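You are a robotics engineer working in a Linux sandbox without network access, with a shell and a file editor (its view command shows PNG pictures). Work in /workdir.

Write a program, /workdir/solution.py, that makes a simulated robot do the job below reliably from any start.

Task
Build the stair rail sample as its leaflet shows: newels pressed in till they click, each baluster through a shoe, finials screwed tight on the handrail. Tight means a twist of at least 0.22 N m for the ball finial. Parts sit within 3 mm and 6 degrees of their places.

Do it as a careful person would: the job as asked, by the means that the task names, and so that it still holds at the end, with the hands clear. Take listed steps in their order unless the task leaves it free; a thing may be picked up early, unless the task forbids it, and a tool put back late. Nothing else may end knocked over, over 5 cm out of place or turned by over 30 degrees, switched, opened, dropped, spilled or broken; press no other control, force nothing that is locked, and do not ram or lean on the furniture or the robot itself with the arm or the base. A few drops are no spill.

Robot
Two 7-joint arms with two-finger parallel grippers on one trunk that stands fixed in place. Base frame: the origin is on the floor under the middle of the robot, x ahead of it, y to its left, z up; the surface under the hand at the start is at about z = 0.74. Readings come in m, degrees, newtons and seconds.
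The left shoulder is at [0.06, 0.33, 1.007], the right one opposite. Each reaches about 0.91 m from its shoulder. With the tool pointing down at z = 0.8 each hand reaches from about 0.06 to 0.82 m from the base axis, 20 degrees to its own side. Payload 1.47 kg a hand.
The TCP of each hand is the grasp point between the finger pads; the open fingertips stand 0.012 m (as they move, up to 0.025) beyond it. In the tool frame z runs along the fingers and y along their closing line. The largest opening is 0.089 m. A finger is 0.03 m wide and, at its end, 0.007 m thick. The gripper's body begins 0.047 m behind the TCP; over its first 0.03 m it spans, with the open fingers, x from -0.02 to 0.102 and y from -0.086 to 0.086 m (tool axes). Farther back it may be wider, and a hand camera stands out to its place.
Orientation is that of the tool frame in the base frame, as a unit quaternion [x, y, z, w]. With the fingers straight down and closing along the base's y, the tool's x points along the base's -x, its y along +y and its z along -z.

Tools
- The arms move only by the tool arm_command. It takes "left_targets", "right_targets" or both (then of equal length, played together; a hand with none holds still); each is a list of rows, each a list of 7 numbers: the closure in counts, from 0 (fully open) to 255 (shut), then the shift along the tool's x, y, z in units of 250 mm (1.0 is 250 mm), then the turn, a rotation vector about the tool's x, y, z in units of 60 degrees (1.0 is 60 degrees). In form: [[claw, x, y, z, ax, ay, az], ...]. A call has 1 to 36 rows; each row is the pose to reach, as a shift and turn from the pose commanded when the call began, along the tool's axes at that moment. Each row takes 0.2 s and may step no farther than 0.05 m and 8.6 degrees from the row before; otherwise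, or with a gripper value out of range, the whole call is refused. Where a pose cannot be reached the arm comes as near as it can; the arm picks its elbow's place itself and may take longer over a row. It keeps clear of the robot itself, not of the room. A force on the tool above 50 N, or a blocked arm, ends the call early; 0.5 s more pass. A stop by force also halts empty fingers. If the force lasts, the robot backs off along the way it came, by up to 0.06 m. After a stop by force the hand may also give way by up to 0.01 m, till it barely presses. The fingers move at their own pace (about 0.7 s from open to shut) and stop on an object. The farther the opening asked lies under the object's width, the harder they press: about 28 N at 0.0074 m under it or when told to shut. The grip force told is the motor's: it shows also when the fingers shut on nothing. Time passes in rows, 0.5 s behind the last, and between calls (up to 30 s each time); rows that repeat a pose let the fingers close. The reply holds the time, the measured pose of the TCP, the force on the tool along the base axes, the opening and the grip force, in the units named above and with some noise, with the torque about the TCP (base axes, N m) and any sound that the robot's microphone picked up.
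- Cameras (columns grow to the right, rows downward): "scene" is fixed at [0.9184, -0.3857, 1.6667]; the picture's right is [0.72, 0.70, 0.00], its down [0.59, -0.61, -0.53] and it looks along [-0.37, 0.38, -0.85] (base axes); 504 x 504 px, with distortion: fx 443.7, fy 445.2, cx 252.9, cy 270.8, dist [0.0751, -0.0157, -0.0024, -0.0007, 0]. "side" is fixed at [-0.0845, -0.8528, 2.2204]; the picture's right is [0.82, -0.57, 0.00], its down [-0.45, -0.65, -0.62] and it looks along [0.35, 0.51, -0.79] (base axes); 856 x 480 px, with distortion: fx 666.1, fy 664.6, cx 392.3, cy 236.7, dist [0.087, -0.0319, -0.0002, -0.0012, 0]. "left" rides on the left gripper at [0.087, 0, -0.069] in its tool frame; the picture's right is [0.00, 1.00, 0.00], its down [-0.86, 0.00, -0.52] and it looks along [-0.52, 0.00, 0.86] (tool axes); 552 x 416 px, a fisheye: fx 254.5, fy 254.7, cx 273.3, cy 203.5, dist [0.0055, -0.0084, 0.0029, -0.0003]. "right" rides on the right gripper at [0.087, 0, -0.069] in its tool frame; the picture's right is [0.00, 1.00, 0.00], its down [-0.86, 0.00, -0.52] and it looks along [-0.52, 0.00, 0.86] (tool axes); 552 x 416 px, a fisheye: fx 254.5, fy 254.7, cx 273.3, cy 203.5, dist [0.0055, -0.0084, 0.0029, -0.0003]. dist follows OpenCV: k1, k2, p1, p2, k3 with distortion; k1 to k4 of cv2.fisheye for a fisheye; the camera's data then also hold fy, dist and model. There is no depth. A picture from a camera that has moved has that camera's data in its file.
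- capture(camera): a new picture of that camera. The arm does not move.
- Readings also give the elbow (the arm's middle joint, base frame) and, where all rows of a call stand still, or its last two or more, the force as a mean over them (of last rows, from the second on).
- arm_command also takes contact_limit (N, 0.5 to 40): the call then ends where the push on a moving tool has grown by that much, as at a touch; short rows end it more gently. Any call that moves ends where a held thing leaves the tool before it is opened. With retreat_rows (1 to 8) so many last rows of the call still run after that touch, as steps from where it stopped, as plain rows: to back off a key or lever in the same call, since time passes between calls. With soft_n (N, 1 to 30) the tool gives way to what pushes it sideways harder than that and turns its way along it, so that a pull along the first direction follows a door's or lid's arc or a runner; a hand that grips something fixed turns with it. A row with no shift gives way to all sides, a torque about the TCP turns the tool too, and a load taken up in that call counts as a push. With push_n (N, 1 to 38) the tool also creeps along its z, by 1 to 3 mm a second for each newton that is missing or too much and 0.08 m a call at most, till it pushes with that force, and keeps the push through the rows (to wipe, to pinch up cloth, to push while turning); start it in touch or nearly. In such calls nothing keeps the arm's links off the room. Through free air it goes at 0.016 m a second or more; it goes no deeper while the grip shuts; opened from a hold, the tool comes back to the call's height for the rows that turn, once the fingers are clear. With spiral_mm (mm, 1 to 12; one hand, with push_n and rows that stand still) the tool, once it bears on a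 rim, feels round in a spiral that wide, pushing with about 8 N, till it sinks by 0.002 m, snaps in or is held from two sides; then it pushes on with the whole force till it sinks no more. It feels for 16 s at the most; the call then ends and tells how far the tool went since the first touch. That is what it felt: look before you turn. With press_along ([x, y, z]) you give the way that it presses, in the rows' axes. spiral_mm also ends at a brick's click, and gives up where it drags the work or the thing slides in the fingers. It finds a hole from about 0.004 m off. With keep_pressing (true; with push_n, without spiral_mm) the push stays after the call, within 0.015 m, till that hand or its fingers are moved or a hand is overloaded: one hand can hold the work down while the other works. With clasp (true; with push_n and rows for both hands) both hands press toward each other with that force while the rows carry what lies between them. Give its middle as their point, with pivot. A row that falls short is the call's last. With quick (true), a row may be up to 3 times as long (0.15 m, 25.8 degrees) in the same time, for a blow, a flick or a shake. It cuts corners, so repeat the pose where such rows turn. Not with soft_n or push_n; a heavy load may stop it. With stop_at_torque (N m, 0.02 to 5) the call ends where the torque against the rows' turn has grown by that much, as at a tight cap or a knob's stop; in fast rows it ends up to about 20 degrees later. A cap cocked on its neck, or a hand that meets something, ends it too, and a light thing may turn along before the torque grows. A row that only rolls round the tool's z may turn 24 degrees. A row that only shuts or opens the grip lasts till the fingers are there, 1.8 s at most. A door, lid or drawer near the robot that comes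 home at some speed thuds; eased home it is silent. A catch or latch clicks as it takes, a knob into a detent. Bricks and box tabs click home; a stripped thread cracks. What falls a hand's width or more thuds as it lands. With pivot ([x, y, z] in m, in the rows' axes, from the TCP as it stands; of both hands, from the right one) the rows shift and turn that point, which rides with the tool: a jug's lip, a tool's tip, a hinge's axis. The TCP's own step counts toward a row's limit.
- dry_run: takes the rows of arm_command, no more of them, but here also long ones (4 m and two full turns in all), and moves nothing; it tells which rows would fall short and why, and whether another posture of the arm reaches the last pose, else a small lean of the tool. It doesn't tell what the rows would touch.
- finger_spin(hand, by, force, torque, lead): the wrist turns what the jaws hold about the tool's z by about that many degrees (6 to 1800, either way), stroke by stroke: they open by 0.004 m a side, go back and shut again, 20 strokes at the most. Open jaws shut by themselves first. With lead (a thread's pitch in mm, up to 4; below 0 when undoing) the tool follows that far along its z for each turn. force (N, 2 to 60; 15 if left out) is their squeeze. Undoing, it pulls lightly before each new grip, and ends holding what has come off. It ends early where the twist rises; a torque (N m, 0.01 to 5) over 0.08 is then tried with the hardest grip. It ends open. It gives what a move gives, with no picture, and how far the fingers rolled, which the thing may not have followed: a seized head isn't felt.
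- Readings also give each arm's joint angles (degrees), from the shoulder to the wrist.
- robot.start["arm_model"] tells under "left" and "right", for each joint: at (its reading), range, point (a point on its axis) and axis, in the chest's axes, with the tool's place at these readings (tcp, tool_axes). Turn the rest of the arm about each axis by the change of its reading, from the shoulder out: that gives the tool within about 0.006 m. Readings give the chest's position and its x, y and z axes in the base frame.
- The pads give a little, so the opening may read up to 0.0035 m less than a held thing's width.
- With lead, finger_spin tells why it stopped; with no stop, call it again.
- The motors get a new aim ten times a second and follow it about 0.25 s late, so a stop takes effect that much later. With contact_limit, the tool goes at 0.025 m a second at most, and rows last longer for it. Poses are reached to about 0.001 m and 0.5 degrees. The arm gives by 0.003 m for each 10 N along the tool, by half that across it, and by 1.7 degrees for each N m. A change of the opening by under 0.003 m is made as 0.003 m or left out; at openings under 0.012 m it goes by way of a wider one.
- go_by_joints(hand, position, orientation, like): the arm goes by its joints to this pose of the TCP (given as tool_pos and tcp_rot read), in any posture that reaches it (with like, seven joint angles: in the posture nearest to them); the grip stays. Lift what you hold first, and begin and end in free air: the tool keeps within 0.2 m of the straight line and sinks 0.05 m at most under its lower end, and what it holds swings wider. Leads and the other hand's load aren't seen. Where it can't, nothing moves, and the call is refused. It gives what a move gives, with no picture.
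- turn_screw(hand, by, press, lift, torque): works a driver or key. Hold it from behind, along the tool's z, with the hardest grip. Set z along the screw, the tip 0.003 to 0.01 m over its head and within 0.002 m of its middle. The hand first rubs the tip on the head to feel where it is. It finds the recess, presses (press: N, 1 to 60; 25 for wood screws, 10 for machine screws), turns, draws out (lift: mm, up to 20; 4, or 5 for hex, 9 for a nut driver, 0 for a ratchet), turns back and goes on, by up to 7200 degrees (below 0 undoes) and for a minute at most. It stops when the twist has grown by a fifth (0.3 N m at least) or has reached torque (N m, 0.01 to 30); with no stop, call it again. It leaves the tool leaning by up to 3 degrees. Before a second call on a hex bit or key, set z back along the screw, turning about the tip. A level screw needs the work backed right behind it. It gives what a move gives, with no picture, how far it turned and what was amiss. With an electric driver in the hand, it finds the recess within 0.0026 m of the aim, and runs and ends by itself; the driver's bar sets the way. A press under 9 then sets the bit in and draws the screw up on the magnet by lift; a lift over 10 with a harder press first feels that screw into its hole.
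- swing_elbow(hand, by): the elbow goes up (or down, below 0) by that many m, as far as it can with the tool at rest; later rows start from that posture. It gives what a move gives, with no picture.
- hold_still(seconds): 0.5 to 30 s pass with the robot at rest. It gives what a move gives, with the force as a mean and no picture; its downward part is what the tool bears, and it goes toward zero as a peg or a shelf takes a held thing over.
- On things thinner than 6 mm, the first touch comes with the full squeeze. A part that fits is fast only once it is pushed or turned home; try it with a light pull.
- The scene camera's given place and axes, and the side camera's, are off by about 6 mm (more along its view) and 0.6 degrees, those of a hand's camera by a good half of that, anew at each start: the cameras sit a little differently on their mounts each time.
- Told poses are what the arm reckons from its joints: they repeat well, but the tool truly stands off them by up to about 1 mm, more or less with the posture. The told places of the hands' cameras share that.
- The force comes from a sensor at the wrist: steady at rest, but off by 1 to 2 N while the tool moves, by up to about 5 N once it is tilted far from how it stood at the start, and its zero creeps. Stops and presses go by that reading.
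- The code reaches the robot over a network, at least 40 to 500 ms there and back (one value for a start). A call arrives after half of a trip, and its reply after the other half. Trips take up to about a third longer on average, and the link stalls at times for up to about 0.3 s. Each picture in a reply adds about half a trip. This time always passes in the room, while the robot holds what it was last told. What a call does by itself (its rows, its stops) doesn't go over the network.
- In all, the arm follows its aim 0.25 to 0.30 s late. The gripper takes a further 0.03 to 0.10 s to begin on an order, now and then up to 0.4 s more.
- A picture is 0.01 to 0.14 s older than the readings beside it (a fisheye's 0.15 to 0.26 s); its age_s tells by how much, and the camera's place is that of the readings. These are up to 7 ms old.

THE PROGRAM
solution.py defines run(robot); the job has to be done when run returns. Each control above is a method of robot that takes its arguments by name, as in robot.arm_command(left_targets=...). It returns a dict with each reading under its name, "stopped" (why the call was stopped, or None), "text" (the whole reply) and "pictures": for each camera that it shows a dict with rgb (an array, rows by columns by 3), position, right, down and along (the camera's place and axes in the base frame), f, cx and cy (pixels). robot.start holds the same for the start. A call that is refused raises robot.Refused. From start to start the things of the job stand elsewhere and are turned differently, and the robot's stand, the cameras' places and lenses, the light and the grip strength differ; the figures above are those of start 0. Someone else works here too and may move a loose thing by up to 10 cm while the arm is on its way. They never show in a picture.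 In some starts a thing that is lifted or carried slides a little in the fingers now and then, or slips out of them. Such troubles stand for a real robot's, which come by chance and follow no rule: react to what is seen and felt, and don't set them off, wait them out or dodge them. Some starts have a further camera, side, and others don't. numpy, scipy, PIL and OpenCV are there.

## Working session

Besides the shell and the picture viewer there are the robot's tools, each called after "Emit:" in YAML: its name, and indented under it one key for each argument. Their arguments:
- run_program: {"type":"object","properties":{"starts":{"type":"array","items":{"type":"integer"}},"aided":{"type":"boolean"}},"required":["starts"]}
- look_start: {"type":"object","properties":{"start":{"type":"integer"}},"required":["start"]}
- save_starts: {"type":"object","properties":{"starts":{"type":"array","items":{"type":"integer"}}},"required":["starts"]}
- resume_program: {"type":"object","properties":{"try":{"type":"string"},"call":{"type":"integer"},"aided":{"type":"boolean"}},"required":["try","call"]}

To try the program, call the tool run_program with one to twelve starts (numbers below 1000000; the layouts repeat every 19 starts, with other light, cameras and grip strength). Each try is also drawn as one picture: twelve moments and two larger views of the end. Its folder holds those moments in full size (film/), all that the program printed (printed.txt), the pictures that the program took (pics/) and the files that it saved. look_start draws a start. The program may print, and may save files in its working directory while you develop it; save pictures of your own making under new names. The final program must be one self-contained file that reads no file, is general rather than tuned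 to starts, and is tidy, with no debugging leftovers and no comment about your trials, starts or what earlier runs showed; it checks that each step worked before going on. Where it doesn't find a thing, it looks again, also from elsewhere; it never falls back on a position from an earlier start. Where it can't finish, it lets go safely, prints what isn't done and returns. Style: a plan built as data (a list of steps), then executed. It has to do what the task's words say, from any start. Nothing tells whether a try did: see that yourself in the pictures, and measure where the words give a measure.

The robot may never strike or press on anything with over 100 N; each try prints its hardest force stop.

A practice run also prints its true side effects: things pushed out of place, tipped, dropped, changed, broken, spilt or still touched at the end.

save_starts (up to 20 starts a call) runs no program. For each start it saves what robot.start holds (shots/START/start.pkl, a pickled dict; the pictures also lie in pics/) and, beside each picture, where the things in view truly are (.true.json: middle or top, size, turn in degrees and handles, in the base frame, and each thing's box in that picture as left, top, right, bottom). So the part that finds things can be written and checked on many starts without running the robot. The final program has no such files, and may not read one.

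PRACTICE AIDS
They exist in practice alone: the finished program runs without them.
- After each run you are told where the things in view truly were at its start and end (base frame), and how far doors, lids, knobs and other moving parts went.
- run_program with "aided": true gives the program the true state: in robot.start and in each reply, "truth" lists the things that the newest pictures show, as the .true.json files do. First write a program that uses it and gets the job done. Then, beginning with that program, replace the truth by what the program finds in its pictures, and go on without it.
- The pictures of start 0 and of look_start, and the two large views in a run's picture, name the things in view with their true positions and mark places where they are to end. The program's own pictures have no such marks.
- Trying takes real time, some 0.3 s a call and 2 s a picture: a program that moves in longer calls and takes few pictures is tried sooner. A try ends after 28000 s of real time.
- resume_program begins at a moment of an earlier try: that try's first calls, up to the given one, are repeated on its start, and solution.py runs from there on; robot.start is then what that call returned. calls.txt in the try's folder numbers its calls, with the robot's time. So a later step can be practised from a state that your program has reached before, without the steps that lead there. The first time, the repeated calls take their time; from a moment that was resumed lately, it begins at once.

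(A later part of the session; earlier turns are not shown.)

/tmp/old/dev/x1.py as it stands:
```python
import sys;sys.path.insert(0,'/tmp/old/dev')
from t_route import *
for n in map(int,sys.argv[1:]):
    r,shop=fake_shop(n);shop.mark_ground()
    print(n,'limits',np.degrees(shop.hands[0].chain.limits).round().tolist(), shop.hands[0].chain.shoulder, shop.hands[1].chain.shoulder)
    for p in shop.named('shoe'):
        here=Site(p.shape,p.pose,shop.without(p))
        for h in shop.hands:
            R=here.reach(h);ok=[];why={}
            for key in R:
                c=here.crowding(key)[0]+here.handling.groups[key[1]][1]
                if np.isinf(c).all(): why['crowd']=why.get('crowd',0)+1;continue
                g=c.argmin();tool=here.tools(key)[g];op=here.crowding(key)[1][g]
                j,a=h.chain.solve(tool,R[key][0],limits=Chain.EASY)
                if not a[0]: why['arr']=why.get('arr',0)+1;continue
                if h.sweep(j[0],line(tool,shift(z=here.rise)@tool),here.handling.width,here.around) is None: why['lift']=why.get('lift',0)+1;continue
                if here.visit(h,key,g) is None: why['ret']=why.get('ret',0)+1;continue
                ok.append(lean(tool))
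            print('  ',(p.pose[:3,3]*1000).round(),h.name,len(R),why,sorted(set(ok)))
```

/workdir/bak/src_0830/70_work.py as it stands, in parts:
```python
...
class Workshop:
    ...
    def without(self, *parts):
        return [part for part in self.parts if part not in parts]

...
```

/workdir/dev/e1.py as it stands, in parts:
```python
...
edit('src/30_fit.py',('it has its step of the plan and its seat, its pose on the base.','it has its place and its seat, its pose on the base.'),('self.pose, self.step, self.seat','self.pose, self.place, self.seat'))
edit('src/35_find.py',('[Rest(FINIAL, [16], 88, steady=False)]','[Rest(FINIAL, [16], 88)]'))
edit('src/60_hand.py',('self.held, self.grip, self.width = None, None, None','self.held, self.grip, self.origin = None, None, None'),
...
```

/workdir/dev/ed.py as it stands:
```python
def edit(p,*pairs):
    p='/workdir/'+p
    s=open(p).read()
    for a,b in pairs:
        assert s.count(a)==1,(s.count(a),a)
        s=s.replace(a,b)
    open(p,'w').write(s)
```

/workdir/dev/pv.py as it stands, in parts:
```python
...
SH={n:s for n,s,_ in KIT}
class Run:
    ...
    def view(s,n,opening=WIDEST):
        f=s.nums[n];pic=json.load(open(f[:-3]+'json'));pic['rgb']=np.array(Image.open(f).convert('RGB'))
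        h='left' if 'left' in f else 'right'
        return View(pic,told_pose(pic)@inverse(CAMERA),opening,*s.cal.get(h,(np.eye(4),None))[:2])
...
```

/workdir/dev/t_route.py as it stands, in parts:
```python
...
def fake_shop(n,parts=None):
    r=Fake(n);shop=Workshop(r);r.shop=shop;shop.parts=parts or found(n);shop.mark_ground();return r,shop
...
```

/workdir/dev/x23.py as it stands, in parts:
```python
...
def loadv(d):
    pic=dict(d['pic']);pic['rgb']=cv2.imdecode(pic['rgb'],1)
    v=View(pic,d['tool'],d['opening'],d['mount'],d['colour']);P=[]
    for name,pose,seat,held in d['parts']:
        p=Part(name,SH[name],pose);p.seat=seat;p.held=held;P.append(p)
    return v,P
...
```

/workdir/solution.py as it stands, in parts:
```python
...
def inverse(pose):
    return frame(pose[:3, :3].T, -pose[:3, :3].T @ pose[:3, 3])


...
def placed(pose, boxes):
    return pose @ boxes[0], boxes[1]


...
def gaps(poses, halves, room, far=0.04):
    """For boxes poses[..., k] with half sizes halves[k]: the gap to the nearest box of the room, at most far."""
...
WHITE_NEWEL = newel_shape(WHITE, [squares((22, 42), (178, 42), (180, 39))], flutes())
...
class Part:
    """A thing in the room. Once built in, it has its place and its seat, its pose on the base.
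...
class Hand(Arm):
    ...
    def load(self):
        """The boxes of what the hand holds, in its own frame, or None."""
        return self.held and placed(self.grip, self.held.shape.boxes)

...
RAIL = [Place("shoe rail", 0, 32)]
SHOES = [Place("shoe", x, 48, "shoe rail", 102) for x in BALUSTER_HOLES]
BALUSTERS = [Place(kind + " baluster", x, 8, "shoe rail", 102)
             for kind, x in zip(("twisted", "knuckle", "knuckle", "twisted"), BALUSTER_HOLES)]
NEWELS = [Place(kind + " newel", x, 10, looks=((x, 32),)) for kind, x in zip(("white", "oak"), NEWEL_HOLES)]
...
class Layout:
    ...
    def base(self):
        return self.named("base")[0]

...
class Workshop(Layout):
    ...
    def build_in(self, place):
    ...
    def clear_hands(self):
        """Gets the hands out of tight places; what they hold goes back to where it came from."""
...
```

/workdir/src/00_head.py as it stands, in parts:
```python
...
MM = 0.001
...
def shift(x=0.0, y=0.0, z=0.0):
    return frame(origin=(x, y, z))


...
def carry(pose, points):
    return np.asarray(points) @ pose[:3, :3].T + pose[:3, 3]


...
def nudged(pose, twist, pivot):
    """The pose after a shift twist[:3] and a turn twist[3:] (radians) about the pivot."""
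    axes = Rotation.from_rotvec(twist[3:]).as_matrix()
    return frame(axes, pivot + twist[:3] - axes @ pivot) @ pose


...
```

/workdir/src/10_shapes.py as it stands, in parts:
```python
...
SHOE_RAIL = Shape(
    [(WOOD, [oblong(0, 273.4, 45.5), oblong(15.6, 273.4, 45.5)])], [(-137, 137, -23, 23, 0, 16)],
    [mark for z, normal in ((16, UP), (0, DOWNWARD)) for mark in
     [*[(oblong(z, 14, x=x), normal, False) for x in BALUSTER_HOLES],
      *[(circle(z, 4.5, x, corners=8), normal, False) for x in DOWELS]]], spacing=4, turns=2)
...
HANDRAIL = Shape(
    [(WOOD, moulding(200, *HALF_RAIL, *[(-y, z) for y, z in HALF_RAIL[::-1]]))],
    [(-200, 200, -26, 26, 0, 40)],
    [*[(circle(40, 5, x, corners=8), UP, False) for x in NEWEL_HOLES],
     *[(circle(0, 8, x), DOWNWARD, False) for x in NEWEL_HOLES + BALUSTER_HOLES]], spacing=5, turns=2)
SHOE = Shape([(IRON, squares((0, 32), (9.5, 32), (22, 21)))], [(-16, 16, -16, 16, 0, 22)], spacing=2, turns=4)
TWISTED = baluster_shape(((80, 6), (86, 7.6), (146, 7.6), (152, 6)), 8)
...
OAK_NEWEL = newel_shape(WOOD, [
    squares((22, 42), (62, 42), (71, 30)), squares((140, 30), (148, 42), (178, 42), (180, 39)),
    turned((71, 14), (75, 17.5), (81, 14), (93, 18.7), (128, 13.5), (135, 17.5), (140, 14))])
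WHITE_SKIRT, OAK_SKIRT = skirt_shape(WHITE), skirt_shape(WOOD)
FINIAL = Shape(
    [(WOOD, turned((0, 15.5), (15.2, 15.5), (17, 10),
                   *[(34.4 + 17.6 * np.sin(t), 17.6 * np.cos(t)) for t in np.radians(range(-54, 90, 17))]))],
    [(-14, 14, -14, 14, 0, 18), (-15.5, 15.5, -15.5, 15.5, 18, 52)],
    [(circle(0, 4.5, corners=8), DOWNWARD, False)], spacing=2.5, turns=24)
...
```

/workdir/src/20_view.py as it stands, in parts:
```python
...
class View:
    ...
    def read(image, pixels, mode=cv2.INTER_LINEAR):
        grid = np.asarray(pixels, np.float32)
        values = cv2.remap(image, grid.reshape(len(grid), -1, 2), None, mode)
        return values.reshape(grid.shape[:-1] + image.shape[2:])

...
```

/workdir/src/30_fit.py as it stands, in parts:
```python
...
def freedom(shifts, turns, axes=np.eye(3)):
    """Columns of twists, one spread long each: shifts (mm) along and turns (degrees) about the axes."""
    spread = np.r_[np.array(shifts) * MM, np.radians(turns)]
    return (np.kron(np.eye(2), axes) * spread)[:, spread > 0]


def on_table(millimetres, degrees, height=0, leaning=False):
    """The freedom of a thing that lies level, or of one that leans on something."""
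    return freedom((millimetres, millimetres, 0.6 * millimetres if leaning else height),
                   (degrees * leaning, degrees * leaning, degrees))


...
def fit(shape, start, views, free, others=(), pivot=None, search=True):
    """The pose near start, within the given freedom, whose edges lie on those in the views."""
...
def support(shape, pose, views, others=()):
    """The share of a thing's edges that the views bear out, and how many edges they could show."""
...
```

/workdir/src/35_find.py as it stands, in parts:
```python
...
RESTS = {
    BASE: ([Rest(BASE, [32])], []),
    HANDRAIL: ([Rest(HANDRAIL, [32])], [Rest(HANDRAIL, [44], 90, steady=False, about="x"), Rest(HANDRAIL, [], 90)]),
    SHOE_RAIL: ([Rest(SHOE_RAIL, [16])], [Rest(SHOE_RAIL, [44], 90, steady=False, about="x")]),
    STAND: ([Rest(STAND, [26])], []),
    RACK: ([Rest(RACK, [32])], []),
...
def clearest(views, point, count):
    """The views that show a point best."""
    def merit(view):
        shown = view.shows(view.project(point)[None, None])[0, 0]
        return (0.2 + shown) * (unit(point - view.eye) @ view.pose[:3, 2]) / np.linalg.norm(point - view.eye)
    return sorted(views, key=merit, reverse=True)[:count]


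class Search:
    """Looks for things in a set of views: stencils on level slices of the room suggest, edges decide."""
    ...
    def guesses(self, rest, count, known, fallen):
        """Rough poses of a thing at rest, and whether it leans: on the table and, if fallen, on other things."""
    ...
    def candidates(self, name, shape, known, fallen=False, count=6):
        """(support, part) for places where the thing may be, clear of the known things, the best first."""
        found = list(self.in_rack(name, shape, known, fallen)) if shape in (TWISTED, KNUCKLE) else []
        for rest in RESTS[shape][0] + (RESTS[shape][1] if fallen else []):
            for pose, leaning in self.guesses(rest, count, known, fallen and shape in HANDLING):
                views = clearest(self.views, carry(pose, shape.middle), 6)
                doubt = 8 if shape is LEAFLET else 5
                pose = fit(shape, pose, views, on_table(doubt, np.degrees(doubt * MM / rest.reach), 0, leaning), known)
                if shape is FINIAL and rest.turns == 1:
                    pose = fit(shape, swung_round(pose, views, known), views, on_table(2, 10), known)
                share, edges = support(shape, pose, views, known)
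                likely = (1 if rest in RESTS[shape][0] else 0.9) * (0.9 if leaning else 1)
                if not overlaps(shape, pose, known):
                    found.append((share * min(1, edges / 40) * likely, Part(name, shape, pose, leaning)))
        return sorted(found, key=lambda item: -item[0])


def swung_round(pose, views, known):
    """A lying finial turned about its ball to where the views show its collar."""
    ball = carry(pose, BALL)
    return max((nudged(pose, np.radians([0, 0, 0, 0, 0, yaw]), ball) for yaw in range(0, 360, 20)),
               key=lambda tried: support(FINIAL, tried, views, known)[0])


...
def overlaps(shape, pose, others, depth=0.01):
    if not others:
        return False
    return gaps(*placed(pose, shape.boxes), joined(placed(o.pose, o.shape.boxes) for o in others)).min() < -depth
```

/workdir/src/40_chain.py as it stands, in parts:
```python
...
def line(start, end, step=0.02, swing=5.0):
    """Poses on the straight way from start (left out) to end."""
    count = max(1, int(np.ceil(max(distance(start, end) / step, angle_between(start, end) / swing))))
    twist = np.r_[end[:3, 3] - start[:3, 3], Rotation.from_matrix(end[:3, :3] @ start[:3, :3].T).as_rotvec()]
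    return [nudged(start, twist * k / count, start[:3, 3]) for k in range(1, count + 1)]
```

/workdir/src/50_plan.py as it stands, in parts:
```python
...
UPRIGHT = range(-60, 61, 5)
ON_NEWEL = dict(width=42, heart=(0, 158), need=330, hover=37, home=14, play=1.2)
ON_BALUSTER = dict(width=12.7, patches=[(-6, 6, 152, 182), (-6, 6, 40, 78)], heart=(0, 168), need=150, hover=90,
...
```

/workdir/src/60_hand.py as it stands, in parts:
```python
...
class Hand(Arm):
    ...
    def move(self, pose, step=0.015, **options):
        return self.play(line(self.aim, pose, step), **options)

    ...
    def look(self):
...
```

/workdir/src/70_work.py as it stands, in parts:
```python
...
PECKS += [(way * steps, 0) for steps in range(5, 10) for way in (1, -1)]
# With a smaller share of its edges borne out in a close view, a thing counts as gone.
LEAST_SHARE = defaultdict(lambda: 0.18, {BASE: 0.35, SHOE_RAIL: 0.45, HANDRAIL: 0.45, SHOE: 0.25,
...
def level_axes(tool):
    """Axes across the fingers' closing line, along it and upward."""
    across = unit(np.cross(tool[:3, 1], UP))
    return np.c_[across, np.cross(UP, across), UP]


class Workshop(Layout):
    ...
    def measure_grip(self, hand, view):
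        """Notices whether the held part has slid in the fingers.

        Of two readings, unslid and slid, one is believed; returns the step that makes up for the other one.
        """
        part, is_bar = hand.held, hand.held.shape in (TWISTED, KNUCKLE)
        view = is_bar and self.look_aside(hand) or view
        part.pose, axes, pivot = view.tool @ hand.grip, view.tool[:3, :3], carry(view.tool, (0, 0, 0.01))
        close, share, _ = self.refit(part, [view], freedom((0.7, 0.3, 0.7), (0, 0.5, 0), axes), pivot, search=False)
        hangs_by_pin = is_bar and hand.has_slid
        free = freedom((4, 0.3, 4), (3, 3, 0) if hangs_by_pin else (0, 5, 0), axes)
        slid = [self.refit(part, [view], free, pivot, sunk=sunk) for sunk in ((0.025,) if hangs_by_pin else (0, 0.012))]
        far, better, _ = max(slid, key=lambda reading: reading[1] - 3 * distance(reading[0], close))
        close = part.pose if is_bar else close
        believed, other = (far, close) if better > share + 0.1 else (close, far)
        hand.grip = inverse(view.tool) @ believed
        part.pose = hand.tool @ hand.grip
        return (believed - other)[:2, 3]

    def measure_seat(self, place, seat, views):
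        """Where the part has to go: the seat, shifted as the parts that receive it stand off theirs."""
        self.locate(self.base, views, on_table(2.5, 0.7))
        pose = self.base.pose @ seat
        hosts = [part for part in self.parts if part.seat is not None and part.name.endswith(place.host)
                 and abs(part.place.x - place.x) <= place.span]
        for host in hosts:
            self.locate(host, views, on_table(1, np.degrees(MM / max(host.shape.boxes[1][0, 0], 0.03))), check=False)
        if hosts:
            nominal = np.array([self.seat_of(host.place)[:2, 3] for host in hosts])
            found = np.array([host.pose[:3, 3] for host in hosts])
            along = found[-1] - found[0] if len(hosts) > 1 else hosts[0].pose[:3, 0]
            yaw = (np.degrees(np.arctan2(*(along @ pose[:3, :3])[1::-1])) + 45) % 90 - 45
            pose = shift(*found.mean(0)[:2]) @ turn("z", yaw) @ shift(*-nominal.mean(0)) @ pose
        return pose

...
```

```bash
cd /workdir/dev; cat t_route.py t_drop.py t_fallen.py lean_hook.py
```

```text
# offline: a fake robot that only does kinematics, to test planning and routes
import sys;sys.path.insert(0,'/workdir/dev')
from t_close import *
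class Fake:
    class Refused(Exception): pass
    def __init__(s,n):
        s.start=pickle.load(open(f'/workdir/shots/{n}/start.pkl','rb'));s.arms={h:Arm(h,s.start) for h in HANDS};s.t=0;s.legs=0;s.w={h:0.0889 for h in HANDS};s.shop=None
    def reply(s):
        r={'stopped':None,'text':''}
        for h,a in s.arms.items():
            T=a.chain.forward(a.joints)[0][0]
            r.update({h+'_tool_pos':T[:3,3],h+'_tcp_rot':Rotation.from_matrix(T[:3,:3]).as_quat(),h+'_joint angles':np.degrees(a.joints),h+'_grip_width':s.w[h],h+'_force':[0,0,0],h+'_wrist_torque':[0,0,0]})
        return r
    def hold_still(s,seconds): s.t+=seconds+.8; return s.reply()
    def go_by_joints(s,hand,position,orientation,like):
        a=s.arms[hand];q,ok=a.chain.solve(frame(Rotation.from_quat(orientation).as_matrix(),position),np.radians(like));assert ok[0]
        P=a.chain.forward(np.linspace(a.joints,q[0],30))[0][:,:3,3];d=unit(P[-1]-P[0]);off=np.linalg.norm(np.cross(P-P[0],d),axis=1).max();sink=min(P[0,2],P[-1,2])-P[:,2].min()
        if off>0.19 or sink>0.045: print('   wide leg',round(off,2),round(sink,3))
        s.t+=1.2+np.degrees(np.abs(q[0]-a.joints).max())/60;s.legs+=1;a.joints=q[0];return s.reply()
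    def arm_command(s,**k):
        h='left' if 'left_targets' in k else 'right';a=s.arms[h];rows=np.array(k[h+'_targets']);T=a.chain.forward(a.joints)[0][0]
        q=a.chain.follow(a.joints,[T@frame(Rotation.from_rotvec(r[4:]*60,degrees=True).as_matrix(),r[1:4]*.25) for r in rows])
        if q is None: print('   falls short')
        else: a.joints=q[-1]
        s.t+=len(rows)*.2+.8;s.w[h]=0.0889*(1-rows[-1,0]/255)
        if rows[-1,0]==255 and any(x.way_out or x.held for x in s.shop.hands if x.name==h) and CUR: s.w[h]=CUR[0].width-.001
        return {**s.reply(),'text':'snap'}
def fake_shop(n,parts=None):
    r=Fake(n);shop=Workshop(r);r.shop=shop;shop.parts=parts or found(n);shop.mark_ground();return r,shop
import types
Hand.look=lambda s:s.wait() or types.SimpleNamespace(tool=s.tool)
Workshop.refit=lambda s,part,*a,**k:(part.pose,0.7,100)
Workshop.is_shifted=lambda *a:False
Fake.finger_spin=lambda s,**k:{**s.reply(),'fingers rolled':2000,'stopped':'the twist at the wrist rose to the torque asked for'}
def lean(T): return int(round(np.degrees(np.arccos(np.clip(-T[2,2],-1,1)))*np.sign(T[2,0]+1e-9)))
OUT=[];CUR=[]
_take=Workshop.take
def take(s,hand,part,visit): CUR[:]=[visit];return _take(s,hand,part,visit)
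Workshop.take=take
def desc(m,tag,t): OUT.append(f"{m.part.name[:1]}{m.part.name.split()[-1][:2]}{tag}:{m.arm.name[0]}{lean(m.take.tool)},{lean(m.leave.tool)}{'A%d'%m.take.askew if m.take.askew else ''}({m.cost:.1f}{'' if time.time()-t<10 else ' %ds'%(time.time()-t)})")
_det=Workshop.detour
def det(s,place):
    t=time.time();m=_det(s,place)
    desc(m,'*',t) if m else OUT.append('NO-'+place.name+' %ds'%(time.time()-t));return m
Workshop.detour=det
_dir=Workshop.direct_move
def dire(s,place):
    t=time.time();m=_dir(s,place)
    if m and sys._getframe(2).f_code.co_name=='build_in' and (m.cost>2 or time.time()-t>10): desc(m,'',t)
    return m
Workshop.direct_move=dire
def play(r,shop,label):
    t=time.time();OUT.clear()
    for step in PLAN[1:]:
        try: getattr(shop,step.action)(step.place)
        except Trouble as e:
            OUT.append(f'FAIL[{step}: {e}]')
            for h in shop.hands: h.held=None
            if step.action=='build_in':
              for p in shop.loose_for(step.place,shop.parts)[:1]: p.place=step.place;p.pose=shop.seat_of(p.place);p.seat=inverse(shop.base.pose)@p.pose
    print(label,'sim',round(r.t),'cpu',round(time.time()-t),*OUT,flush=True)
if __name__=='__main__':
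  for n in map(int,sys.argv[1:]): play(*fake_shop(n),n)
# offline: parts dropped at random along their way; can they be brought to their places?
import sys;sys.path.insert(0,'/workdir/dev')
from t_fallen import *
_ways=Workshop.ways_to_drag
def ways(s,part):
    for w in _ways(s,part): s.last_step=w[0];yield w
Workshop.ways_to_drag=ways
_drag=Workshop.drag
def drag(s,part):
    n=s.hands[0].robot.t;s.moved=False;_tr=s.travel
    def tr(h,stop):
        _tr(h,stop)
        if stop.tool[2,3]<0.9: s.moved=f'{h.name[0]}{np.degrees(lean_of(stop.tool)):.0f}'
    s.travel=tr
    try: _drag(s,part)
    finally: del s.travel
    OUT.append(f'drag:{s.moved}')
    if s.moved:
        new=shift(*s.last_step[:3,3]*0.75)@part.pose
        if not overlaps(part.shape,new,s.without(part),0.006): part.pose=new
Workshop.drag=drag
def dropped(seed,names):
    rng=np.random.default_rng(seed);s=int(rng.integers(19));name=names[seed%len(names)]
    P=found(s);r,shop=fake_shop(s,P);places=[pl for pl in PLACES if pl.name==name];place=places[rng.integers(len(places))]
    early=name=='finial' and rng.random()<0.5
    for pl in PLACES[:5 if early else PLACES.index(place)]:
        o=shop.loose_for(pl,P)[0];o.place=pl;o.pose=shop.seat_of(pl);o.seat=inverse(shop.base.pose)@o.pose
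    q=shop.loose_for(place,P)[0];P.remove(q)
    if not early and PLACES.index(place)>5:
        for o in [o for o in P if o.name=='finial' and o.seat is None]: P.remove(o)
    room=joined(placed(o.pose,o.shape.boxes) for o in P)
    rests=[x for k in RESTS[q.shape] for x in k if x.heights and (q.shape in (SHOE,WHITE_SKIRT,OAK_SKIRT) or abs(x.pose[2,2])<0.5 or q.shape in (HANDRAIL,SHOE_RAIL))]
    while True:
        u=rng.random()**2;xy=q.middle[:2]*(1-u)+shop.seat_of(place)[:2,3]*u+rng.normal(0,0.09 if name=='finial' else 0.05,2)
        pose=rests[rng.integers(len(rests))].at(*xy,rng.uniform(0,360))
        steps=[carry(turn('z',yaw),(d,0,0)) for d in np.arange(0,0.08,0.002) for yaw in rng.permutation(np.arange(0,360,30))]
        step=next((v for v in steps if gaps(*placed(shift(*v)@pose,q.shape.boxes),room).min()>0.0003),None)
        if step is None: continue
        pose=shift(*step)@pose;g=gaps(*placed(pose,q.shape.boxes),room).min()
        if 0.24<xy[0]<0.9 and abs(xy[1])<0.68 and (g<0.012 or rng.random()<0.15): break
    q.pose=pose;q.place=place;P.append(q)
    return s,r,shop,place,q,early
def trial(seed,names):
    s,r,shop,place,q,early=dropped(seed,names)
    tag=f"{seed}/{s} {q.name}{place.x}{'e' if early else ''} t{np.degrees(np.arccos(np.clip(q.pose[2,2],-1,1))):.0f} {(q.middle*1000).round().astype(int)-(0,0,740)}"
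    OUT.clear();t=time.time();res='FAIL'
    for k in range(6):
        try:
            if early and not shop.lay_ready(place): OUT.append('notready');break
            if not early: shop.build_in(place)
            res='ok';break
        except Trouble as e:
            if 'cannot be' not in str(e): OUT.append(f'[{e}]')
            try: shop.clear_hands()
            except Trouble as e: OUT.append(f'[[{e}]]');break
            if OUT[-2:]==['drag:False']*2 or OUT.count('drag:False')>1: break
    print(res,tag,*[o for o in OUT if not o.startswith('NO-')],f'{time.time()-t:.0f}s',flush=True)
if __name__=='__main__':
    for seed in range(int(sys.argv[1]),int(sys.argv[2])): trial(seed,sys.argv[3].split(','))
# offline: can each fallen part of run 014 be brought to its (last) place?
import sys;sys.path.insert(0,'/workdir/dev')
from x2 import *
def cases(s):
    P0=found(s);seen=[]
    for k in (0,1):
        if not os.path.exists(f'/workdir/sv/drop{s}_{k}.pkl'): continue
        for n,p,l in pickle.load(open(f'/workdir/sv/drop{s}_{k}.pkl','rb')):
            q=Part(n,SH[n],p,l)
            if q.shape in HANDLING and all(np.linalg.norm(q.middle-o.middle)>0.006 for o in P0+seen if o.name==n): seen.append(q);yield q
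def staged(s,q,which=-1):
    P=found(s);r,shop=fake_shop(s,P);places=[pl for pl in PLACES if pl.name==q.name];place=places[which]
    P.remove(min(shop.named(q.name),key=lambda o:np.linalg.norm(o.middle-q.middle)))
    for pl in PLACES[:PLACES.index(place)]:
        o=shop.loose_for(pl,P)[0];o.place=pl;o.pose=shop.seat_of(pl);o.seat=inverse(shop.base.pose)@o.pose
    P[:]=[o for o in P if o.seat is not None or not overlaps(o.shape,o.pose,[q],0.003) or o.shape not in HANDLING]
    q.place=place;P.append(q);return r,shop,place
def attempt(s,q,which=-1):
    tag=f"{s} {q.name} t{np.degrees(np.arccos(np.clip(q.pose[2,2],-1,1))):.0f} {(q.middle*1000).round().astype(int)-(0,0,740)}"
    r,shop,place=staged(s,q,which);OUT.clear();t=time.time();slacks=[]
    try: shop.build_in(place);res='ok'
    except Trouble as e: res=f'FAIL {e}'
    print(tag,res,*OUT,'slack' if shop.slack else '',f'{time.time()-t:.0f}s',flush=True)
if __name__=='__main__':
    for s in map(int,sys.argv[1:]):
        for q in cases(s): attempt(s,q)
# dev only: leaning drags and a sideways shoe grasp
_ALL=DRAG_STANCES
def _tr(s,part):
    s.hands[0].robot.capture(camera='scene')
    T=[t for t in _S['truth'] or [] if part.name==t['name'].split()[-1]]
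    if not T: return None
    t=min(T,key=lambda t:np.linalg.norm(part.middle-t['centre']));return np.array(t['centre'])*1000,t['tilt']
_w0=Workshop.ways_to_drag
def _w1(s,part):
    for w in _w0(s,part): s.last=w[0];yield w
Workshop.ways_to_drag=_w1
def _side(s,part):
    H=HANDLING[SHOE];rest=RESTS[SHOE][1][2]
    for sideways in (False,True):
        here=Site(part,part.pose,s.without(part));best=None
        if sideways: here.usable=here.usable&np.array([g.width<0.03 for g in H.groups])
        poses=[p for p,g in itertools.islice(s.resting_places_upset(part),200) if abs(p[2,2]-rest.pose[2,2])<0.02][:25]
        for p in poses: best=best_move(s.hands,here,Site(part,p,here.others),best.cost if best else np.inf) or best
        if not best: print('no move',sideways);return
        s.park(s.other(best.arm));s.take(best.arm,part,best.take);s.put_down(best.arm,best.leave);s.park(best.arm)
        print('moved',sideways,round(best.cost,1),best.take.width,part.middle*1000,_tr(s,part))
def _up(s,part):
    p=part.pose;part.pose=p@turn('y',90)
    try: out=list(itertools.islice(s.resting_places(part),200))
    finally: part.pose=p
    return out
Workshop.resting_places_upset=_up
def _run(robot):
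    global DRAG_STANCES
    s=Workshop(robot);s.survey(None)
    shoes=s.named('shoe');fin=s.named('finial')
    try: _side(s,shoes[3])
    except s.mishaps as e: print('side trouble',e);s.clear_hands()
    for part,k in ((shoes[0],[1,2,3,4]),(shoes[1],[5,7]),(shoes[2],[6,8]),(fin[0],[1,2,3,4])):
        DRAG_STANCES=np.concatenate([_ALL[24*i:24*i+24] for i in k]);a=_tr(s,part);s.last=np.eye(4)
        try: s.drag(part)
        except s.mishaps as e: print('trouble',e);s.clear_hands()
        for h in s.hands: s.park(h)
        part.pose=s.last@part.pose;b=_tr(s,part)
        print('drag',part.name,k,'step',s.last[:2,3]*1000,'went',a and b and (b[0]-a[0],a[1],b[1]))
_trace(Workshop,'drag')
```

```bash
cd /workdir; export OMP_NUM_THREADS=1 OPENBLAS_NUM_THREADS=1
cd dev; cat > x26.py <<'E'
import sys;sys.path.insert(0,'/workdir/dev')
from t_drop import *
P=[Part(n,SH[n],p) for n,p in pickle.load(open('/workdir/runs/023_start117/late.pkl','rb'))]
first=[Part(n,SH[n],p) for n,p in pickle.load(open('/workdir/runs/023_start117/first.pkl','rb'))]
r,shop=fake_shop(117%19,first);shop.parts=P
for p,pl in zip(P[-9:],RAIL+SHOES+BALUSTERS): p.place=pl;p.seat=inverse(shop.base.pose)@p.pose
q=Part('white newel',WHITE_NEWEL,pickle.load(open('/workdir/runs/023_start117/newel.pkl','rb')),True);P.append(q)
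for o in P: print(o.name,round(gaps(*placed(q.pose,q.shape.boxes),placed(o.pose,o.shape.boxes)).min()*1000,1),end='; ')
for k in range(3):
    try: shop.build_in(NEWELS[0]);print('ok');break
    except Trouble as e: print(e);shop.clear_hands()
print(OUT)
E
python3 x26.py
```

```text
base 0.1; leaflet 40.0; handrail 39.2; newel stand -9.6; oak newel 40.0; rack 40.0; white skirt 40.0; oak skirt 40.0; shoe rail 40.0; shoe 40.0; shoe 40.0; shoe 40.0; shoe 40.0; twisted baluster 40.0; knuckle baluster 40.0; knuckle baluster 40.0; twisted baluster 40.0; white newel -42.0; ok
[]
```

```bash
cd /workdir/dev; for f in x1.py x2.py x3.py x4.py; do echo "--- $f"; cat $f; done; ls ../runs | grep 014; ls ../runs/014_start0 | head -30 | tr '\n' ' '; ls ../sv | tr '\n' ' '
```

```text
--- x1.py
import sys;sys.path.insert(0,'/workdir/dev')
from t_route import *
for n in map(int,sys.argv[1:]):
    r,shop=fake_shop(n);shop.mark_ground()
    print(n,'limits',np.degrees(shop.hands[0].chain.limits).round().tolist(), shop.hands[0].chain.shoulder, shop.hands[1].chain.shoulder)
    for p in shop.named('shoe'):
        here=Site(p.shape,p.pose,shop.without(p))
        for h in shop.hands:
            R=here.reach(h);ok=[];why={}
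            for key in R:
                c=here.crowding(key)[0]+here.handling.groups[key[1]][1]
                if np.isinf(c).all(): why['crowd']=why.get('crowd',0)+1;continue
                g=c.argmin();tool=here.tools(key)[g];op=here.crowding(key)[1][g]
                j,a=h.chain.solve(tool,R[key][0],limits=Chain.EASY)
                if not a[0]: why['arr']=why.get('arr',0)+1;continue
                if h.sweep(j[0],line(tool,shift(z=here.rise)@tool),here.handling.width,here.around) is None: why['lift']=why.get('lift',0)+1;continue
                if here.visit(h,key,g) is None: why['ret']=why.get('ret',0)+1;continue
                ok.append(lean(tool))
            print('  ',(p.pose[:3,3]*1000).round(),h.name,len(R),why,sorted(set(ok)))
--- x2.py
import sys;sys.path.insert(0,'/workdir/dev')
from t_route import *
def top(shop,extra=(),name='v/a.png'):
    im=np.full((900,1300,3),255,np.uint8);P=lambda p:np.stack([650-p[...,1]*900,950-p[...,0]*900],-1).astype(np.int32)
    for p in shop.parts:
        for T,h in zip(*placed(p.pose,p.shape.boxes)):
            c=carry(T,np.array(list(itertools.product((-1,1),repeat=3)))*h);cv2.polylines(im,[cv2.convexHull(P(c))],True,(0,0,0),1)
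        cv2.putText(im,p.name,tuple(P(p.middle).tolist()),0,.4,(0,0,255),1)
    for h in shop.hands: cv2.circle(im,tuple(P(h.chain.shoulder).tolist()),8,(255,0,0),-1)
    if shop.ground is not None: cv2.polylines(im,[P(shop.ground[:,0])],True,(0,200,0),1)
    return im
if __name__=='__main__':
  ims=[]
  for n,x in ((0,.82),(8,.85)):
    r,shop=fake_shop(n);shop.mark_ground();ims.append(top(shop)[:,500:])
    for p in shop.named('shoe'):
        if p.pose[0,3]<x: continue
        here=Site(p.shape,p.pose,shop.without(p));h=shop.hands[1];R=here.reach(h)
        for key in R:
            tools=here.tools(key);op=0.042
            j,a=h.chain.solve(tools,np.tile(R[key][0],(len(tools),1)),limits=Chain.EASY)
            f,b=hand_gaps(tools,op,here.close);lg=h.link_gaps(j,here.around)
            ok=f>0.0014
            if ok.any(): print(n,key,lean(tools[0]),np.degrees(j[0]).round(),'body',b[ok].max().round(4),'link',lg[ok].max().round(4))
  cv2.imwrite('v/a.png',np.hstack(ims))
--- x3.py
import sys;sys.path.insert(0,'/workdir/dev')
from t_route import *
def caps(c,j):
    tools,P,A=c.forward(j);T=tools[0];P=P[0];A=A[0]
    fore=A[4]*np.sign(A[4]@(P[5]-P[3]));w=P[5];y=A[5];z=T[:3,2];tcp=T[:3,3]
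    return [(w-.32*fore,w-.15*fore,.046),(w-.08*fore+S*.04*y,w+S*.04*y,.043),(w,tcp-.25*z,.044),(tcp-.25*z,tcp-.19*z,.044)]
S=float(sys.argv[1]);ims=[]
sph=unit(np.random.default_rng(0).normal(size=(600,3)))
for n in range(19):
    st=pickle.load(open(f'/workdir/shots/{n}/start.pkl','rb'))
    if 'side' not in st['pictures']: continue
    pic=st['pictures']['side'];sc=3
    im=cv2.resize(np.asarray(pic['rgb'],np.uint8)[...,::-1],None,fx=sc,fy=sc,interpolation=cv2.INTER_CUBIC).copy()
    T=inverse(told_pose(pic));K=np.array([[pic['f'],0,pic['cx']],[0,pic['fy'],pic['cy']],[0,0,1]])
    def pr(P): return (cv2.projectPoints(carry(T,P).reshape(-1,1,3),np.zeros(3),np.zeros(3),K,np.array(pic['dist'],float))[0].reshape(-1,2)+.5)*sc
    for h in HANDS:
        a=Arm(h,st);allp=[]
        sp=a.chain.spine(a.joints)[0]
        for k,(p,q,r) in enumerate([(sp[i],sp[min(i+6,len(sp)-1)],0.046) for i in range(12,len(sp),6)]):
            q=pr(np.r_[p+r*sph,q+r*sph]);allp.append(q);cv2.polylines(im,[cv2.convexHull(q.astype(np.int32))],True,[(0,0,255),(0,160,0),(255,0,0),(255,0,255)][k%4],1)
        q=np.concatenate(allp)
        if q.min()<0 or (q.max(0)>im.shape[1::-1]).any(): continue
        x0,y0=np.clip(q.mean(0)-[340,240],0,None).astype(int);c=im[y0:y0+480,x0:x0+640];ims.append(cv2.copyMakeBorder(c,0,480-c.shape[0],0,640-c.shape[1],0))
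print(len(ims));ims=ims[:9];sheet(ims,3)
--- x4.py
import sys;sys.path.insert(0,'/workdir/dev')
from t_route import *
r,shop=fake_shop(8);shop.mark_ground()
p=[p for p in shop.named('shoe') if p.pose[0,3]>.85][0]
oth=[o for o in shop.without(p) if not o.name.endswith('baluster')]
here=Site(p.shape,p.pose,oth);h=shop.hands[1];R=here.reach(h)
for key in R:
    tools=here.tools(key)
    if abs(lean(tools[0]))>35: continue
    j,a=h.chain.solve(tools[:1],R[key][0],limits=Chain.EASY)
    poses,halves=box_table(gripper_rows(0.042))
    print(key,lean(tools[0]),np.degrees(j[0]).round())
    for o in oth:
        g=gaps(tools[0]@poses,halves,placed(o.pose,o.shape.boxes));l=h.link_gaps(j,placed(o.pose,o.shape.boxes))[0]
        if min(g.min(),l)<0.01: print('    ',o.name,(g*1000).round(),round(l*1000))
print(shop.named('leaflet')[0].pose)
014_start0
014_start1
014_start11
014_start12
014_start16
014_start17
014_start2
014_start4
014_start5
014_start7
014_start8
014_start9
calls.txt film.png log.txt printed.txt solution.py v0005.pkl v0014.pkl v0027.pkl v0030.pkl v0033.pkl v0038.pkl v0051.pkl v0056.pkl v0070.pkl v0075.pkl v0088.pkl v0093.pkl v0106.pkl v0111.pkl v0125.pkl v0130.pkl v0145.pkl v0150.pkl v0163.pkl v0166.pkl v0169.pkl v0172.pkl v0175.pkl v0178.pkl v0181.pkl cal0.pkl cal1.pkl cal10.pkl cal11.pkl cal12.pkl cal13.pkl cal14.pkl cal15.pkl cal16.pkl cal17.pkl cal18.pkl cal2.pkl cal3.pkl cal4.pkl cal5.pkl cal6.pkl cal7.pkl cal8.pkl cal9.pkl drop0_0.pkl drop0_1.pkl drop11_0.pkl drop11_1.pkl drop12_0.pkl drop12_1.pkl drop16_0.pkl drop16_1.pkl drop17_0.pkl drop17_1.pkl drop2_0.pkl drop2_1.pkl drop4_0.pkl drop4_1.pkl drop5_0.pkl drop5_1.pkl drop7_0.pkl drop7_1.pkl drop8_0.pkl drop8_1.pkl drop9_0.pkl drop9_1.pkl found0.pkl found1.pkl found10.pkl found11.pkl found12.pkl found13.pkl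 found14.pkl found15.pkl found16.pkl found17.pkl found18.pkl found2.pkl found3.pkl found4.pkl found5.pkl found6.pkl found7.pkl found8.pkl found9.pkl 
```

```bash
cd /workdir/dev; grep -l "drop{" *.py; cat $(grep -l "dump.*drop{" *.py); ls ../runs/014_start0 | grep -c pkl; grep -n "search_for\|INJECT\|DROP" ../runs/014_start0/log.txt | head -20
```

```text
t_fallen.py
58
10:[11 22s] DROP drag handrail push 18 inset 0.008 way [-20.     0.01   0.  ] | oak handrail [0.43, 0.052, 0.76] tilt 0 yaw -88.0 z [0.74, 0.78] was ([0.448, 0.053, 0.76], 0, -90.0)
18:[20 39s] DROP drag handrail push 18 inset 0.0 way [20.   -0.01 -0.  ] | oak handrail [0.45, 0.048, 0.76] tilt 0 yaw -94.0 z [0.74, 0.78] was ([0.43, 0.052, 0.76], 0, -88.0)
46:[46 79s] DROP handrail up 28+55 lean 0 | oak handrail [0.448, 0.05, 0.76] tilt 0 yaw -92.0 z [0.74, 0.78] was ([0.45, 0.048, 0.76], 0, -94.0)
66:[64 108s] DROP twisted baluster up 150+55 lean 15 | twisted baluster [0.651, -0.19, 0.837] tilt 0 yaw -114.0 z [0.74, 0.933] was ([0.665, -0.246, 0.843], 0, -97.0)
87:[83 140s] DROP oak newel up 14+25 lean 10 | oak newel [0.682, 0.584, 0.761] tilt 90 yaw -40.0 z [0.74, 0.782] was ([0.68, 0.578, 0.761], 90, -35.0)
107:[101 168s] DROP white skirt up 71+25 lean 0 | white newel skirt [0.445, 0.522, 0.753] tilt 0 yaw 105.0 z [0.74, 0.766] was ([0.439, 0.546, 0.753], 0, 99.0)
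127:[119 197s] DROP finial up 62+65 lean 3 | ball finial [0.506, 0.525, 0.757] tilt 88 yaw 160.0 z [0.731, 0.782] was ([0.574, 0.568, 0.757], 88, -167.0)
148:[138 230s] DROP shoe up 44+25 lean 5 | iron shoe [0.582, -0.328, 0.751] tilt 0 yaw -138.0 z [0.74, 0.762] was ([0.584, -0.334, 0.751], 0, -137.0)
240:[226 365s] DROP shoe rail up 72+25 lean 0 | oak shoe rail [0.693, 0.118, 0.748] tilt 0 yaw 80.0 z [0.74, 0.756] was ([0.709, 0.122, 0.748], 0, 73.0)
241:[226 365s] DROP shoe rail up 72+25 lean 0 | ball finial [0.495, 0.382, 0.757] tilt 88 yaw 116.0 z [0.739, 0.775] was ([0.506, 0.525, 0.757], 88, 160.0)
262:[244 395s] DROP white newel up 31+25 lean 35 | white newel [0.389, 0.371, 0.761] tilt 90 yaw -72.0 z [0.74, 0.782] was ([0.392, 0.376, 0.761], 90, -85.0)
263:[244 395s] DROP white newel up 31+25 lean 35 | ball finial [0.506, 0.525, 0.757] tilt 88 yaw 160.0 z [0.731, 0.782] was ([0.495, 0.382, 0.757], 88, 116.0)
283:[262 427s] DROP oak skirt up 62+25 lean 0 | oak newel skirt [0.7, 0.468, 0.753] tilt 0 yaw 146.0 z [0.74, 0.766] was ([0.689, 0.452, 0.753], 0, 173.0)
304:[281 458s] DROP shoe up 76+25 lean 0 | iron shoe [0.366, -0.299, 0.751] tilt 0 yaw -38.0 z [0.74, 0.762] was ([0.398, -0.288, 0.751], 0, -18.0)
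328:[302 496s] DROP twisted baluster up 68+55 lean 20 | twisted baluster [0.578, -0.11, 0.782] tilt 92 yaw 83.0 z [0.771, 0.793] was ([0.545, -0.231, 0.843], 0, -97.0)
```

```bash
cd /workdir/dev; export OMP_NUM_THREADS=1 OPENBLAS_NUM_THREADS=1; cat > x27.py <<'E'
from x23 import *
import re
def any_way(shape,pose,mm):
    sq=(shape.corners-shape.middle)**2
    return freedom((mm,)*3,np.degrees(mm*MM/np.sqrt((sq.sum(1,keepdims=True)-sq).max(0))),pose[:3,:3])
def both(search,shape,known):
    out=[]
    for rest in RESTS[shape][0]+RESTS[shape][1]:
        for pose,leaning in search.guesses(rest,7,known,True):
            if not leaning: continue
            views=clearest(search.views,carry(pose,shape.middle),6)
            pose=fit(shape,pose,views,on_table(5,np.degrees(5*MM/rest.reach),0,True),known);row=[]
            for k in range(4):
                if k: pose=fit(shape,pose,views,any_way(shape,pose,4),known)
                s,e=support(shape,pose,views,known)
                row.append((0 if overlaps(shape,pose,known) else s*min(1,e/40)*(1 if rest in RESTS[shape][0] else .9)*.9,pose))
            out.append(row)
    return out
def sets():
    for f in sorted(glob.glob('/workdir/runs/0[12][0689]_start*/log.txt')):
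        if '/010' in f: continue
        L=open(f).read().splitlines();i=0
        for i,l in enumerate(L):
            if '== search_for' in l:
                ns=[];j=i+1
                while j<len(L) and '==' not in L[j] and '####' not in L[j]:
                    if '] look' in L[j]: ns.append(int(L[j][1:].split()[0]))
                    j+=1
                nxt=next((int(x[1:].split()[0]) for x in L[j:] if '] look' in x),None)
                if nxt and len(ns)>10: yield f[:-7],ns,nxt
if __name__=='__main__':
  if sys.argv[1]=='117':
    R=Run('023_start117');keep=[Part(n,SH[n],p) for n,p in pickle.load(open('/workdir/runs/023_start117/late.pkl','rb'))]
    for a,b in ((738,780),(785,829),(833,874),(878,922),(926,973)):
        vs=R.views(a,b)
        for p in keep[:8]: p.pose=fit(p.shape,p.pose,clearest(vs,p.middle,6),on_table(4,3),[o for o in keep if o is not p])
        t=time.time();rows=both(Search(vs),WHITE_NEWEL,keep)
        print(len(rows),[(round(max(r[k][0] for r in rows),2),(carry(max(rows,key=lambda r:r[k][0])[k][1],WHITE_NEWEL.middle)*1000).round().tolist()) for k in range(4)],time.time()-t,flush=True)
  else:
    S_=list(sets());print(len(S_))
    for d,ns,nxt in S_[int(sys.argv[1])::int(sys.argv[2])]:
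        vs=[loadv(pickle.load(open(f'{d}v{n:04d}.pkl','rb')))[0] for n in ns];known=loadv(pickle.load(open(f'{d}v{nxt:04d}.pkl','rb')))[1]
        if len(known)<20: continue
        s=Search(vs);o=[]
        for shape,name in ((WHITE_NEWEL,'wn'),(OAK_NEWEL,'on'),(SHOE,'sh'),(FINIAL,'fi'),(WHITE_SKIRT,'ws'),(OAK_SKIRT,'os'),(TWISTED,'tb'),(SHOE_RAIL,'sr'),(HANDRAIL,'hr')):
            rows=both(s,shape,known)
            o.append(name+':'+'/'.join(f'{max([r[k][0] for r in rows]+[0])*100:.0f}' for k in (0,1,3)))
        print(d[14:],ns[0],*o,flush=True)
E
(timeout 570 python3 x27.py 0 4 > /tmp/fp0.log 2>&1 &); timeout 300 python3 x27.py 117; timeout 400 python3 x27.py 2 4 > /tmp/fp1.log 2>&1; cat /tmp/fp0.log /tmp/fp1.log
```

```text
23 [(0.32, [488.0, 328.0, 778.0]), (0.32, [488.0, 328.0, 778.0]), (0.36, [486.0, 322.0, 781.0]), (0.56, [486.0, 323.0, 779.0])] 17.13498020172119
22 [(0.33, [488.0, 329.0, 778.0]), (0.36, [487.0, 324.0, 778.0]), (0.57, [486.0, 324.0, 779.0]), (0.57, [486.0, 324.0, 779.0])] 18.14634871482849
29 [(0.29, [488.0, 330.0, 779.0]), (0.3, [488.0, 330.0, 779.0]), (0.42, [455.0, 332.0, 776.0]), (0.42, [455.0, 332.0, 776.0])] 20.546802520751953
29 [(0.3, [488.0, 330.0, 778.0]), (0.52, [487.0, 324.0, 778.0]), (0.56, [486.0, 324.0, 779.0]), (0.56, [486.0, 324.0, 779.0])] 21.31890368461609
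22 [(0.33, [488.0, 330.0, 778.0]), (0.36, [487.0, 325.0, 778.0]), (0.57, [486.0, 324.0, 779.0]), (0.57, [486.0, 324.0, 779.0])] 17.81020212173462
94
016_start50/ 116 wn:13/14/14 on:12/13/12 sh:16/18/18 fi:26/26/25 ws:21/21/22 os:12/11/12 tb:12/14/14 sr:9/8/7 hr:10/11/21
016_start52/ 425 wn:10/11/11 on:13/13/14 sh:27/27/27 fi:24/24/21 ws:21/21/21 os:11/11/11 tb:17/16/18 sr:12/9/10 hr:10/10/16
016_start54/ 264 wn:15/16/13 on:13/12/12 sh:19/18/18 fi:18/18/19 ws:21/24/21 os:12/11/10 tb:1/1/1 sr:11/9/9 hr:22/11/11
016_start54/ 944 wn:15/15/16 on:13/12/11 sh:4/4/4 fi:25/24/24 ws:23/24/25 os:10/7/7 tb:0/0/0 sr:8/5/7 hr:18/6/9
94
016_start51/ 61 wn:16/16/17 on:10/10/10 sh:9/8/9 fi:20/16/26 ws:17/17/21 os:11/11/40 tb:3/2/1 sr:12/12/18 hr:6/6/6
016_start53/ 245 wn:14/14/12 on:13/13/9 sh:16/19/19 fi:23/17/16 ws:18/14/15 os:7/6/7 tb:27/29/29 sr:5/19/16 hr:6/7/7
016_start54/ 589 wn:16/16/11 on:13/13/13 sh:2/2/1 fi:21/21/22 ws:22/23/28 os:8/7/8 tb:4/5/4 sr:18/20/20 hr:5/8/16
016_start54/ 1185 wn:13/15/16 on:10/10/10 sh:4/5/6 fi:25/25/25 ws:20/19/18 os:8/7/6 tb:3/3/3 sr:7/11/11 hr:8/15/23
```

```bash
cd /workdir; cmp solution.py bak/solution_0930.py && echo "solution unchanged"; diff -r src bak/src_0930 && echo "src unchanged"; pgrep -af python | head; cat /tmp/fp0.log /tmp/fp1.log
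```

```text
solution unchanged
src unchanged
94
016_start50/ 116 wn:13/14/14 on:12/13/12 sh:16/18/18 fi:26/26/25 ws:21/21/22 os:12/11/12 tb:12/14/14 sr:9/8/7 hr:10/11/21
016_start52/ 425 wn:10/11/11 on:13/13/14 sh:27/27/27 fi:24/24/21 ws:21/21/21 os:11/11/11 tb:17/16/18 sr:12/9/10 hr:10/10/16
016_start54/ 264 wn:15/16/13 on:13/12/12 sh:19/18/18 fi:18/18/19 ws:21/24/21 os:12/11/10 tb:1/1/1 sr:11/9/9 hr:22/11/11
016_start54/ 944 wn:15/15/16 on:13/12/11 sh:4/4/4 fi:25/24/24 ws:23/24/25 os:10/7/7 tb:0/0/0 sr:8/5/7 hr:18/6/9
016_start55/ 248 wn:23/26/17 on:11/11/10 sh:12/12/12 fi:19/18/18 ws:18/18/18 os:12/7/9 tb:2/3/3 sr:10/13/18 hr:20/8/19
94
016_start51/ 61 wn:16/16/17 on:10/10/10 sh:9/8/9 fi:20/16/26 ws:17/17/21 os:11/11/40 tb:3/2/1 sr:12/12/18 hr:6/6/6
016_start53/ 245 wn:14/14/12 on:13/13/9 sh:16/19/19 fi:23/17/16 ws:18/14/15 os:7/6/7 tb:27/29/29 sr:5/19/16 hr:6/7/7
016_start54/ 589 wn:16/16/11 on:13/13/13 sh:2/2/1 fi:21/21/22 ws:22/23/28 os:8/7/8 tb:4/5/4 sr:18/20/20 hr:5/8/16
016_start54/ 1185 wn:13/15/16 on:10/10/10 sh:4/5/6 fi:25/25/25 ws:20/19/18 os:8/7/6 tb:3/3/3 sr:7/11/11 hr:8/15/23
```

```bash
cd /workdir/dev; export OMP_NUM_THREADS=1 OPENBLAS_NUM_THREADS=1; python3 - <<'E'
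from ed import edit
edit('src/35_find.py',
("""                share, edges = support(shape, pose, views, known)
                likely = (1 if""","""                pose = rolled(shape, pose, views, known) if leaning else pose
                share, edges = support(shape, pose, views, known)
                likely = (1 if"""),
('''def swung_round(pose, views, known):''','''def rolled(shape, pose, views, known):
    """A leaning thing's pose, rolled and tipped further if the views bear that out beyond doubt."""
    offsets = (shape.corners - shape.middle) ** 2
    turns = np.degrees(4 * MM / np.sqrt((offsets.sum(1, keepdims=True) - offsets).max(0)))
    tried = pose
    for _ in range(5):
        if support(shape, tried, views, known)[0] < 0.22:
            break
        tried = fit(shape, tried, views, freedom((4, 4, 4), turns, tried[:3, :3]), known)
    return tried if support(shape, tried, views, known)[0] > max(0.55, support(shape, pose, views, known)[0] + 0.1) \\
        else pose


def swung_round(pose, views, known):'''))
edit('src/50_plan.py',("need=330, hover=37, home=14","need=330, hover=50, home=14"))
edit('src/70_work.py',
("""# With a smaller share of its edges""","""# How far a long part may have sunk in the fingers, and swung sideways and about their closing line.
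FAR_SLIDES = list(itertools.product((0.01, 0.025), (-6, 0, 6), (-14, -7, 0, 7, 14)))
# With a smaller share of its edges"""),
("""        close = part.pose if is_bar else close
""","""        swung = None if is_bar else self.far_slide(part, view, pivot, max(share, better))
        if swung is not None:
            hand.grip = inverse(view.tool) @ swung
            hand.move(shift(z=0.025) @ hand.aim, 0.005)
            return self.measure_grip(hand, hand.look())
        close = part.pose if is_bar else close
"""),
('''    def measure_seat(self, place, seat, views):''','''    def far_slide(self, part, view, pivot, share):
        """The pose of a long held part that has slid far, if the view bears that out much better than by share."""
        if share > 0.3 or part.shape.radius < 0.1:
            return None
        others, free = self.without(part), freedom((4, 1, 4), (3, 4, 3), view.tool[:3, :3])
        poses = [nudged(shift(z=-sunk) @ part.pose, np.r_[0, 0, 0, level_axes(view.tool)[:, :2] @ np.radians(swing)],
                        pivot) for sunk, *swing in FAR_SLIDES]
        for _ in range(2):
            poses = [fit(part.shape, pose, [view], free, others, pivot) for pose in poses]
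        shares = [support(part.shape, pose, [view], others)[0] for pose in poses]
        return poses[np.argmax(shares)] if max(shares) > share + 0.2 else None

    def measure_seat(self, place, seat, views):'''))
E
cat > x28.py <<'E'
from pv import *
print({n:round(s.radius,3) for n,s in SH.items()})
R=Run('023_start117');keep=[Part(n,SH[n],p) for n,p in pickle.load(open('/workdir/runs/023_start117/late.pkl','rb'))]
for a,b in ((738,780),(785,829),(833,874),(878,922),(926,973)):
    vs=R.views(a,b)
    for p in keep[:8]: p.pose=fit(p.shape,p.pose,clearest(vs,p.middle,6),on_table(4,3),[o for o in keep if o is not p])
    t=time.time();print([(round(s,2),(p.middle*1000).round().tolist(),p.pose[:3,2].round(2).tolist()) for s,p in Search(vs).candidates('white newel',WHITE_NEWEL,keep,True,7)[:2]],round(time.time()-t),flush=True)
E
(timeout 560 python3 t_route.py 0 1 2 3 4 5 6 7 8 9 10 11 12 13 14 15 16 17 18 > /tmp/route.log 2>&1 &); timeout 400 python3 x28.py
```

```text
{'base': np.float64(0.219), 'leaflet': np.float64(0.26), 'handrail': np.float64(0.202), 'shoe rail': np.float64(0.139), 'newel stand': np.float64(0.093), 'oak newel': np.float64(0.118), 'rack': np.float64(0.126), 'white newel': np.float64(0.118), 'oak skirt': np.float64(0.044), 'white skirt': np.float64(0.044), 'finial': np.float64(0.03), 'shoe': np.float64(0.025), 'twisted baluster': np.float64(0.097), 'knuckle baluster': np.float64(0.097)}
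[(0.56, [486.0, 323.0, 779.0], [0.96, -0.25, 0.12]), (0.56, [486.0, 323.0, 779.0], [0.96, -0.25, 0.12])] 15
[(0.57, [486.0, 323.0, 779.0], [0.96, -0.25, 0.12]), (0.57, [486.0, 324.0, 779.0], [0.96, -0.25, 0.12])] 15
[(0.29, [488.0, 330.0, 779.0], [0.96, -0.26, 0.1]), (0.24, [490.0, 332.0, 783.0], [0.94, -0.33, 0.12])] 15
[(0.56, [486.0, 324.0, 779.0], [0.96, -0.25, 0.12]), (0.3, [488.0, 330.0, 778.0], [0.96, -0.25, 0.1])] 16
[(0.57, [486.0, 324.0, 779.0], [0.96, -0.25, 0.11]), (0.33, [488.0, 330.0, 778.0], [0.96, -0.25, 0.13])] 17
```

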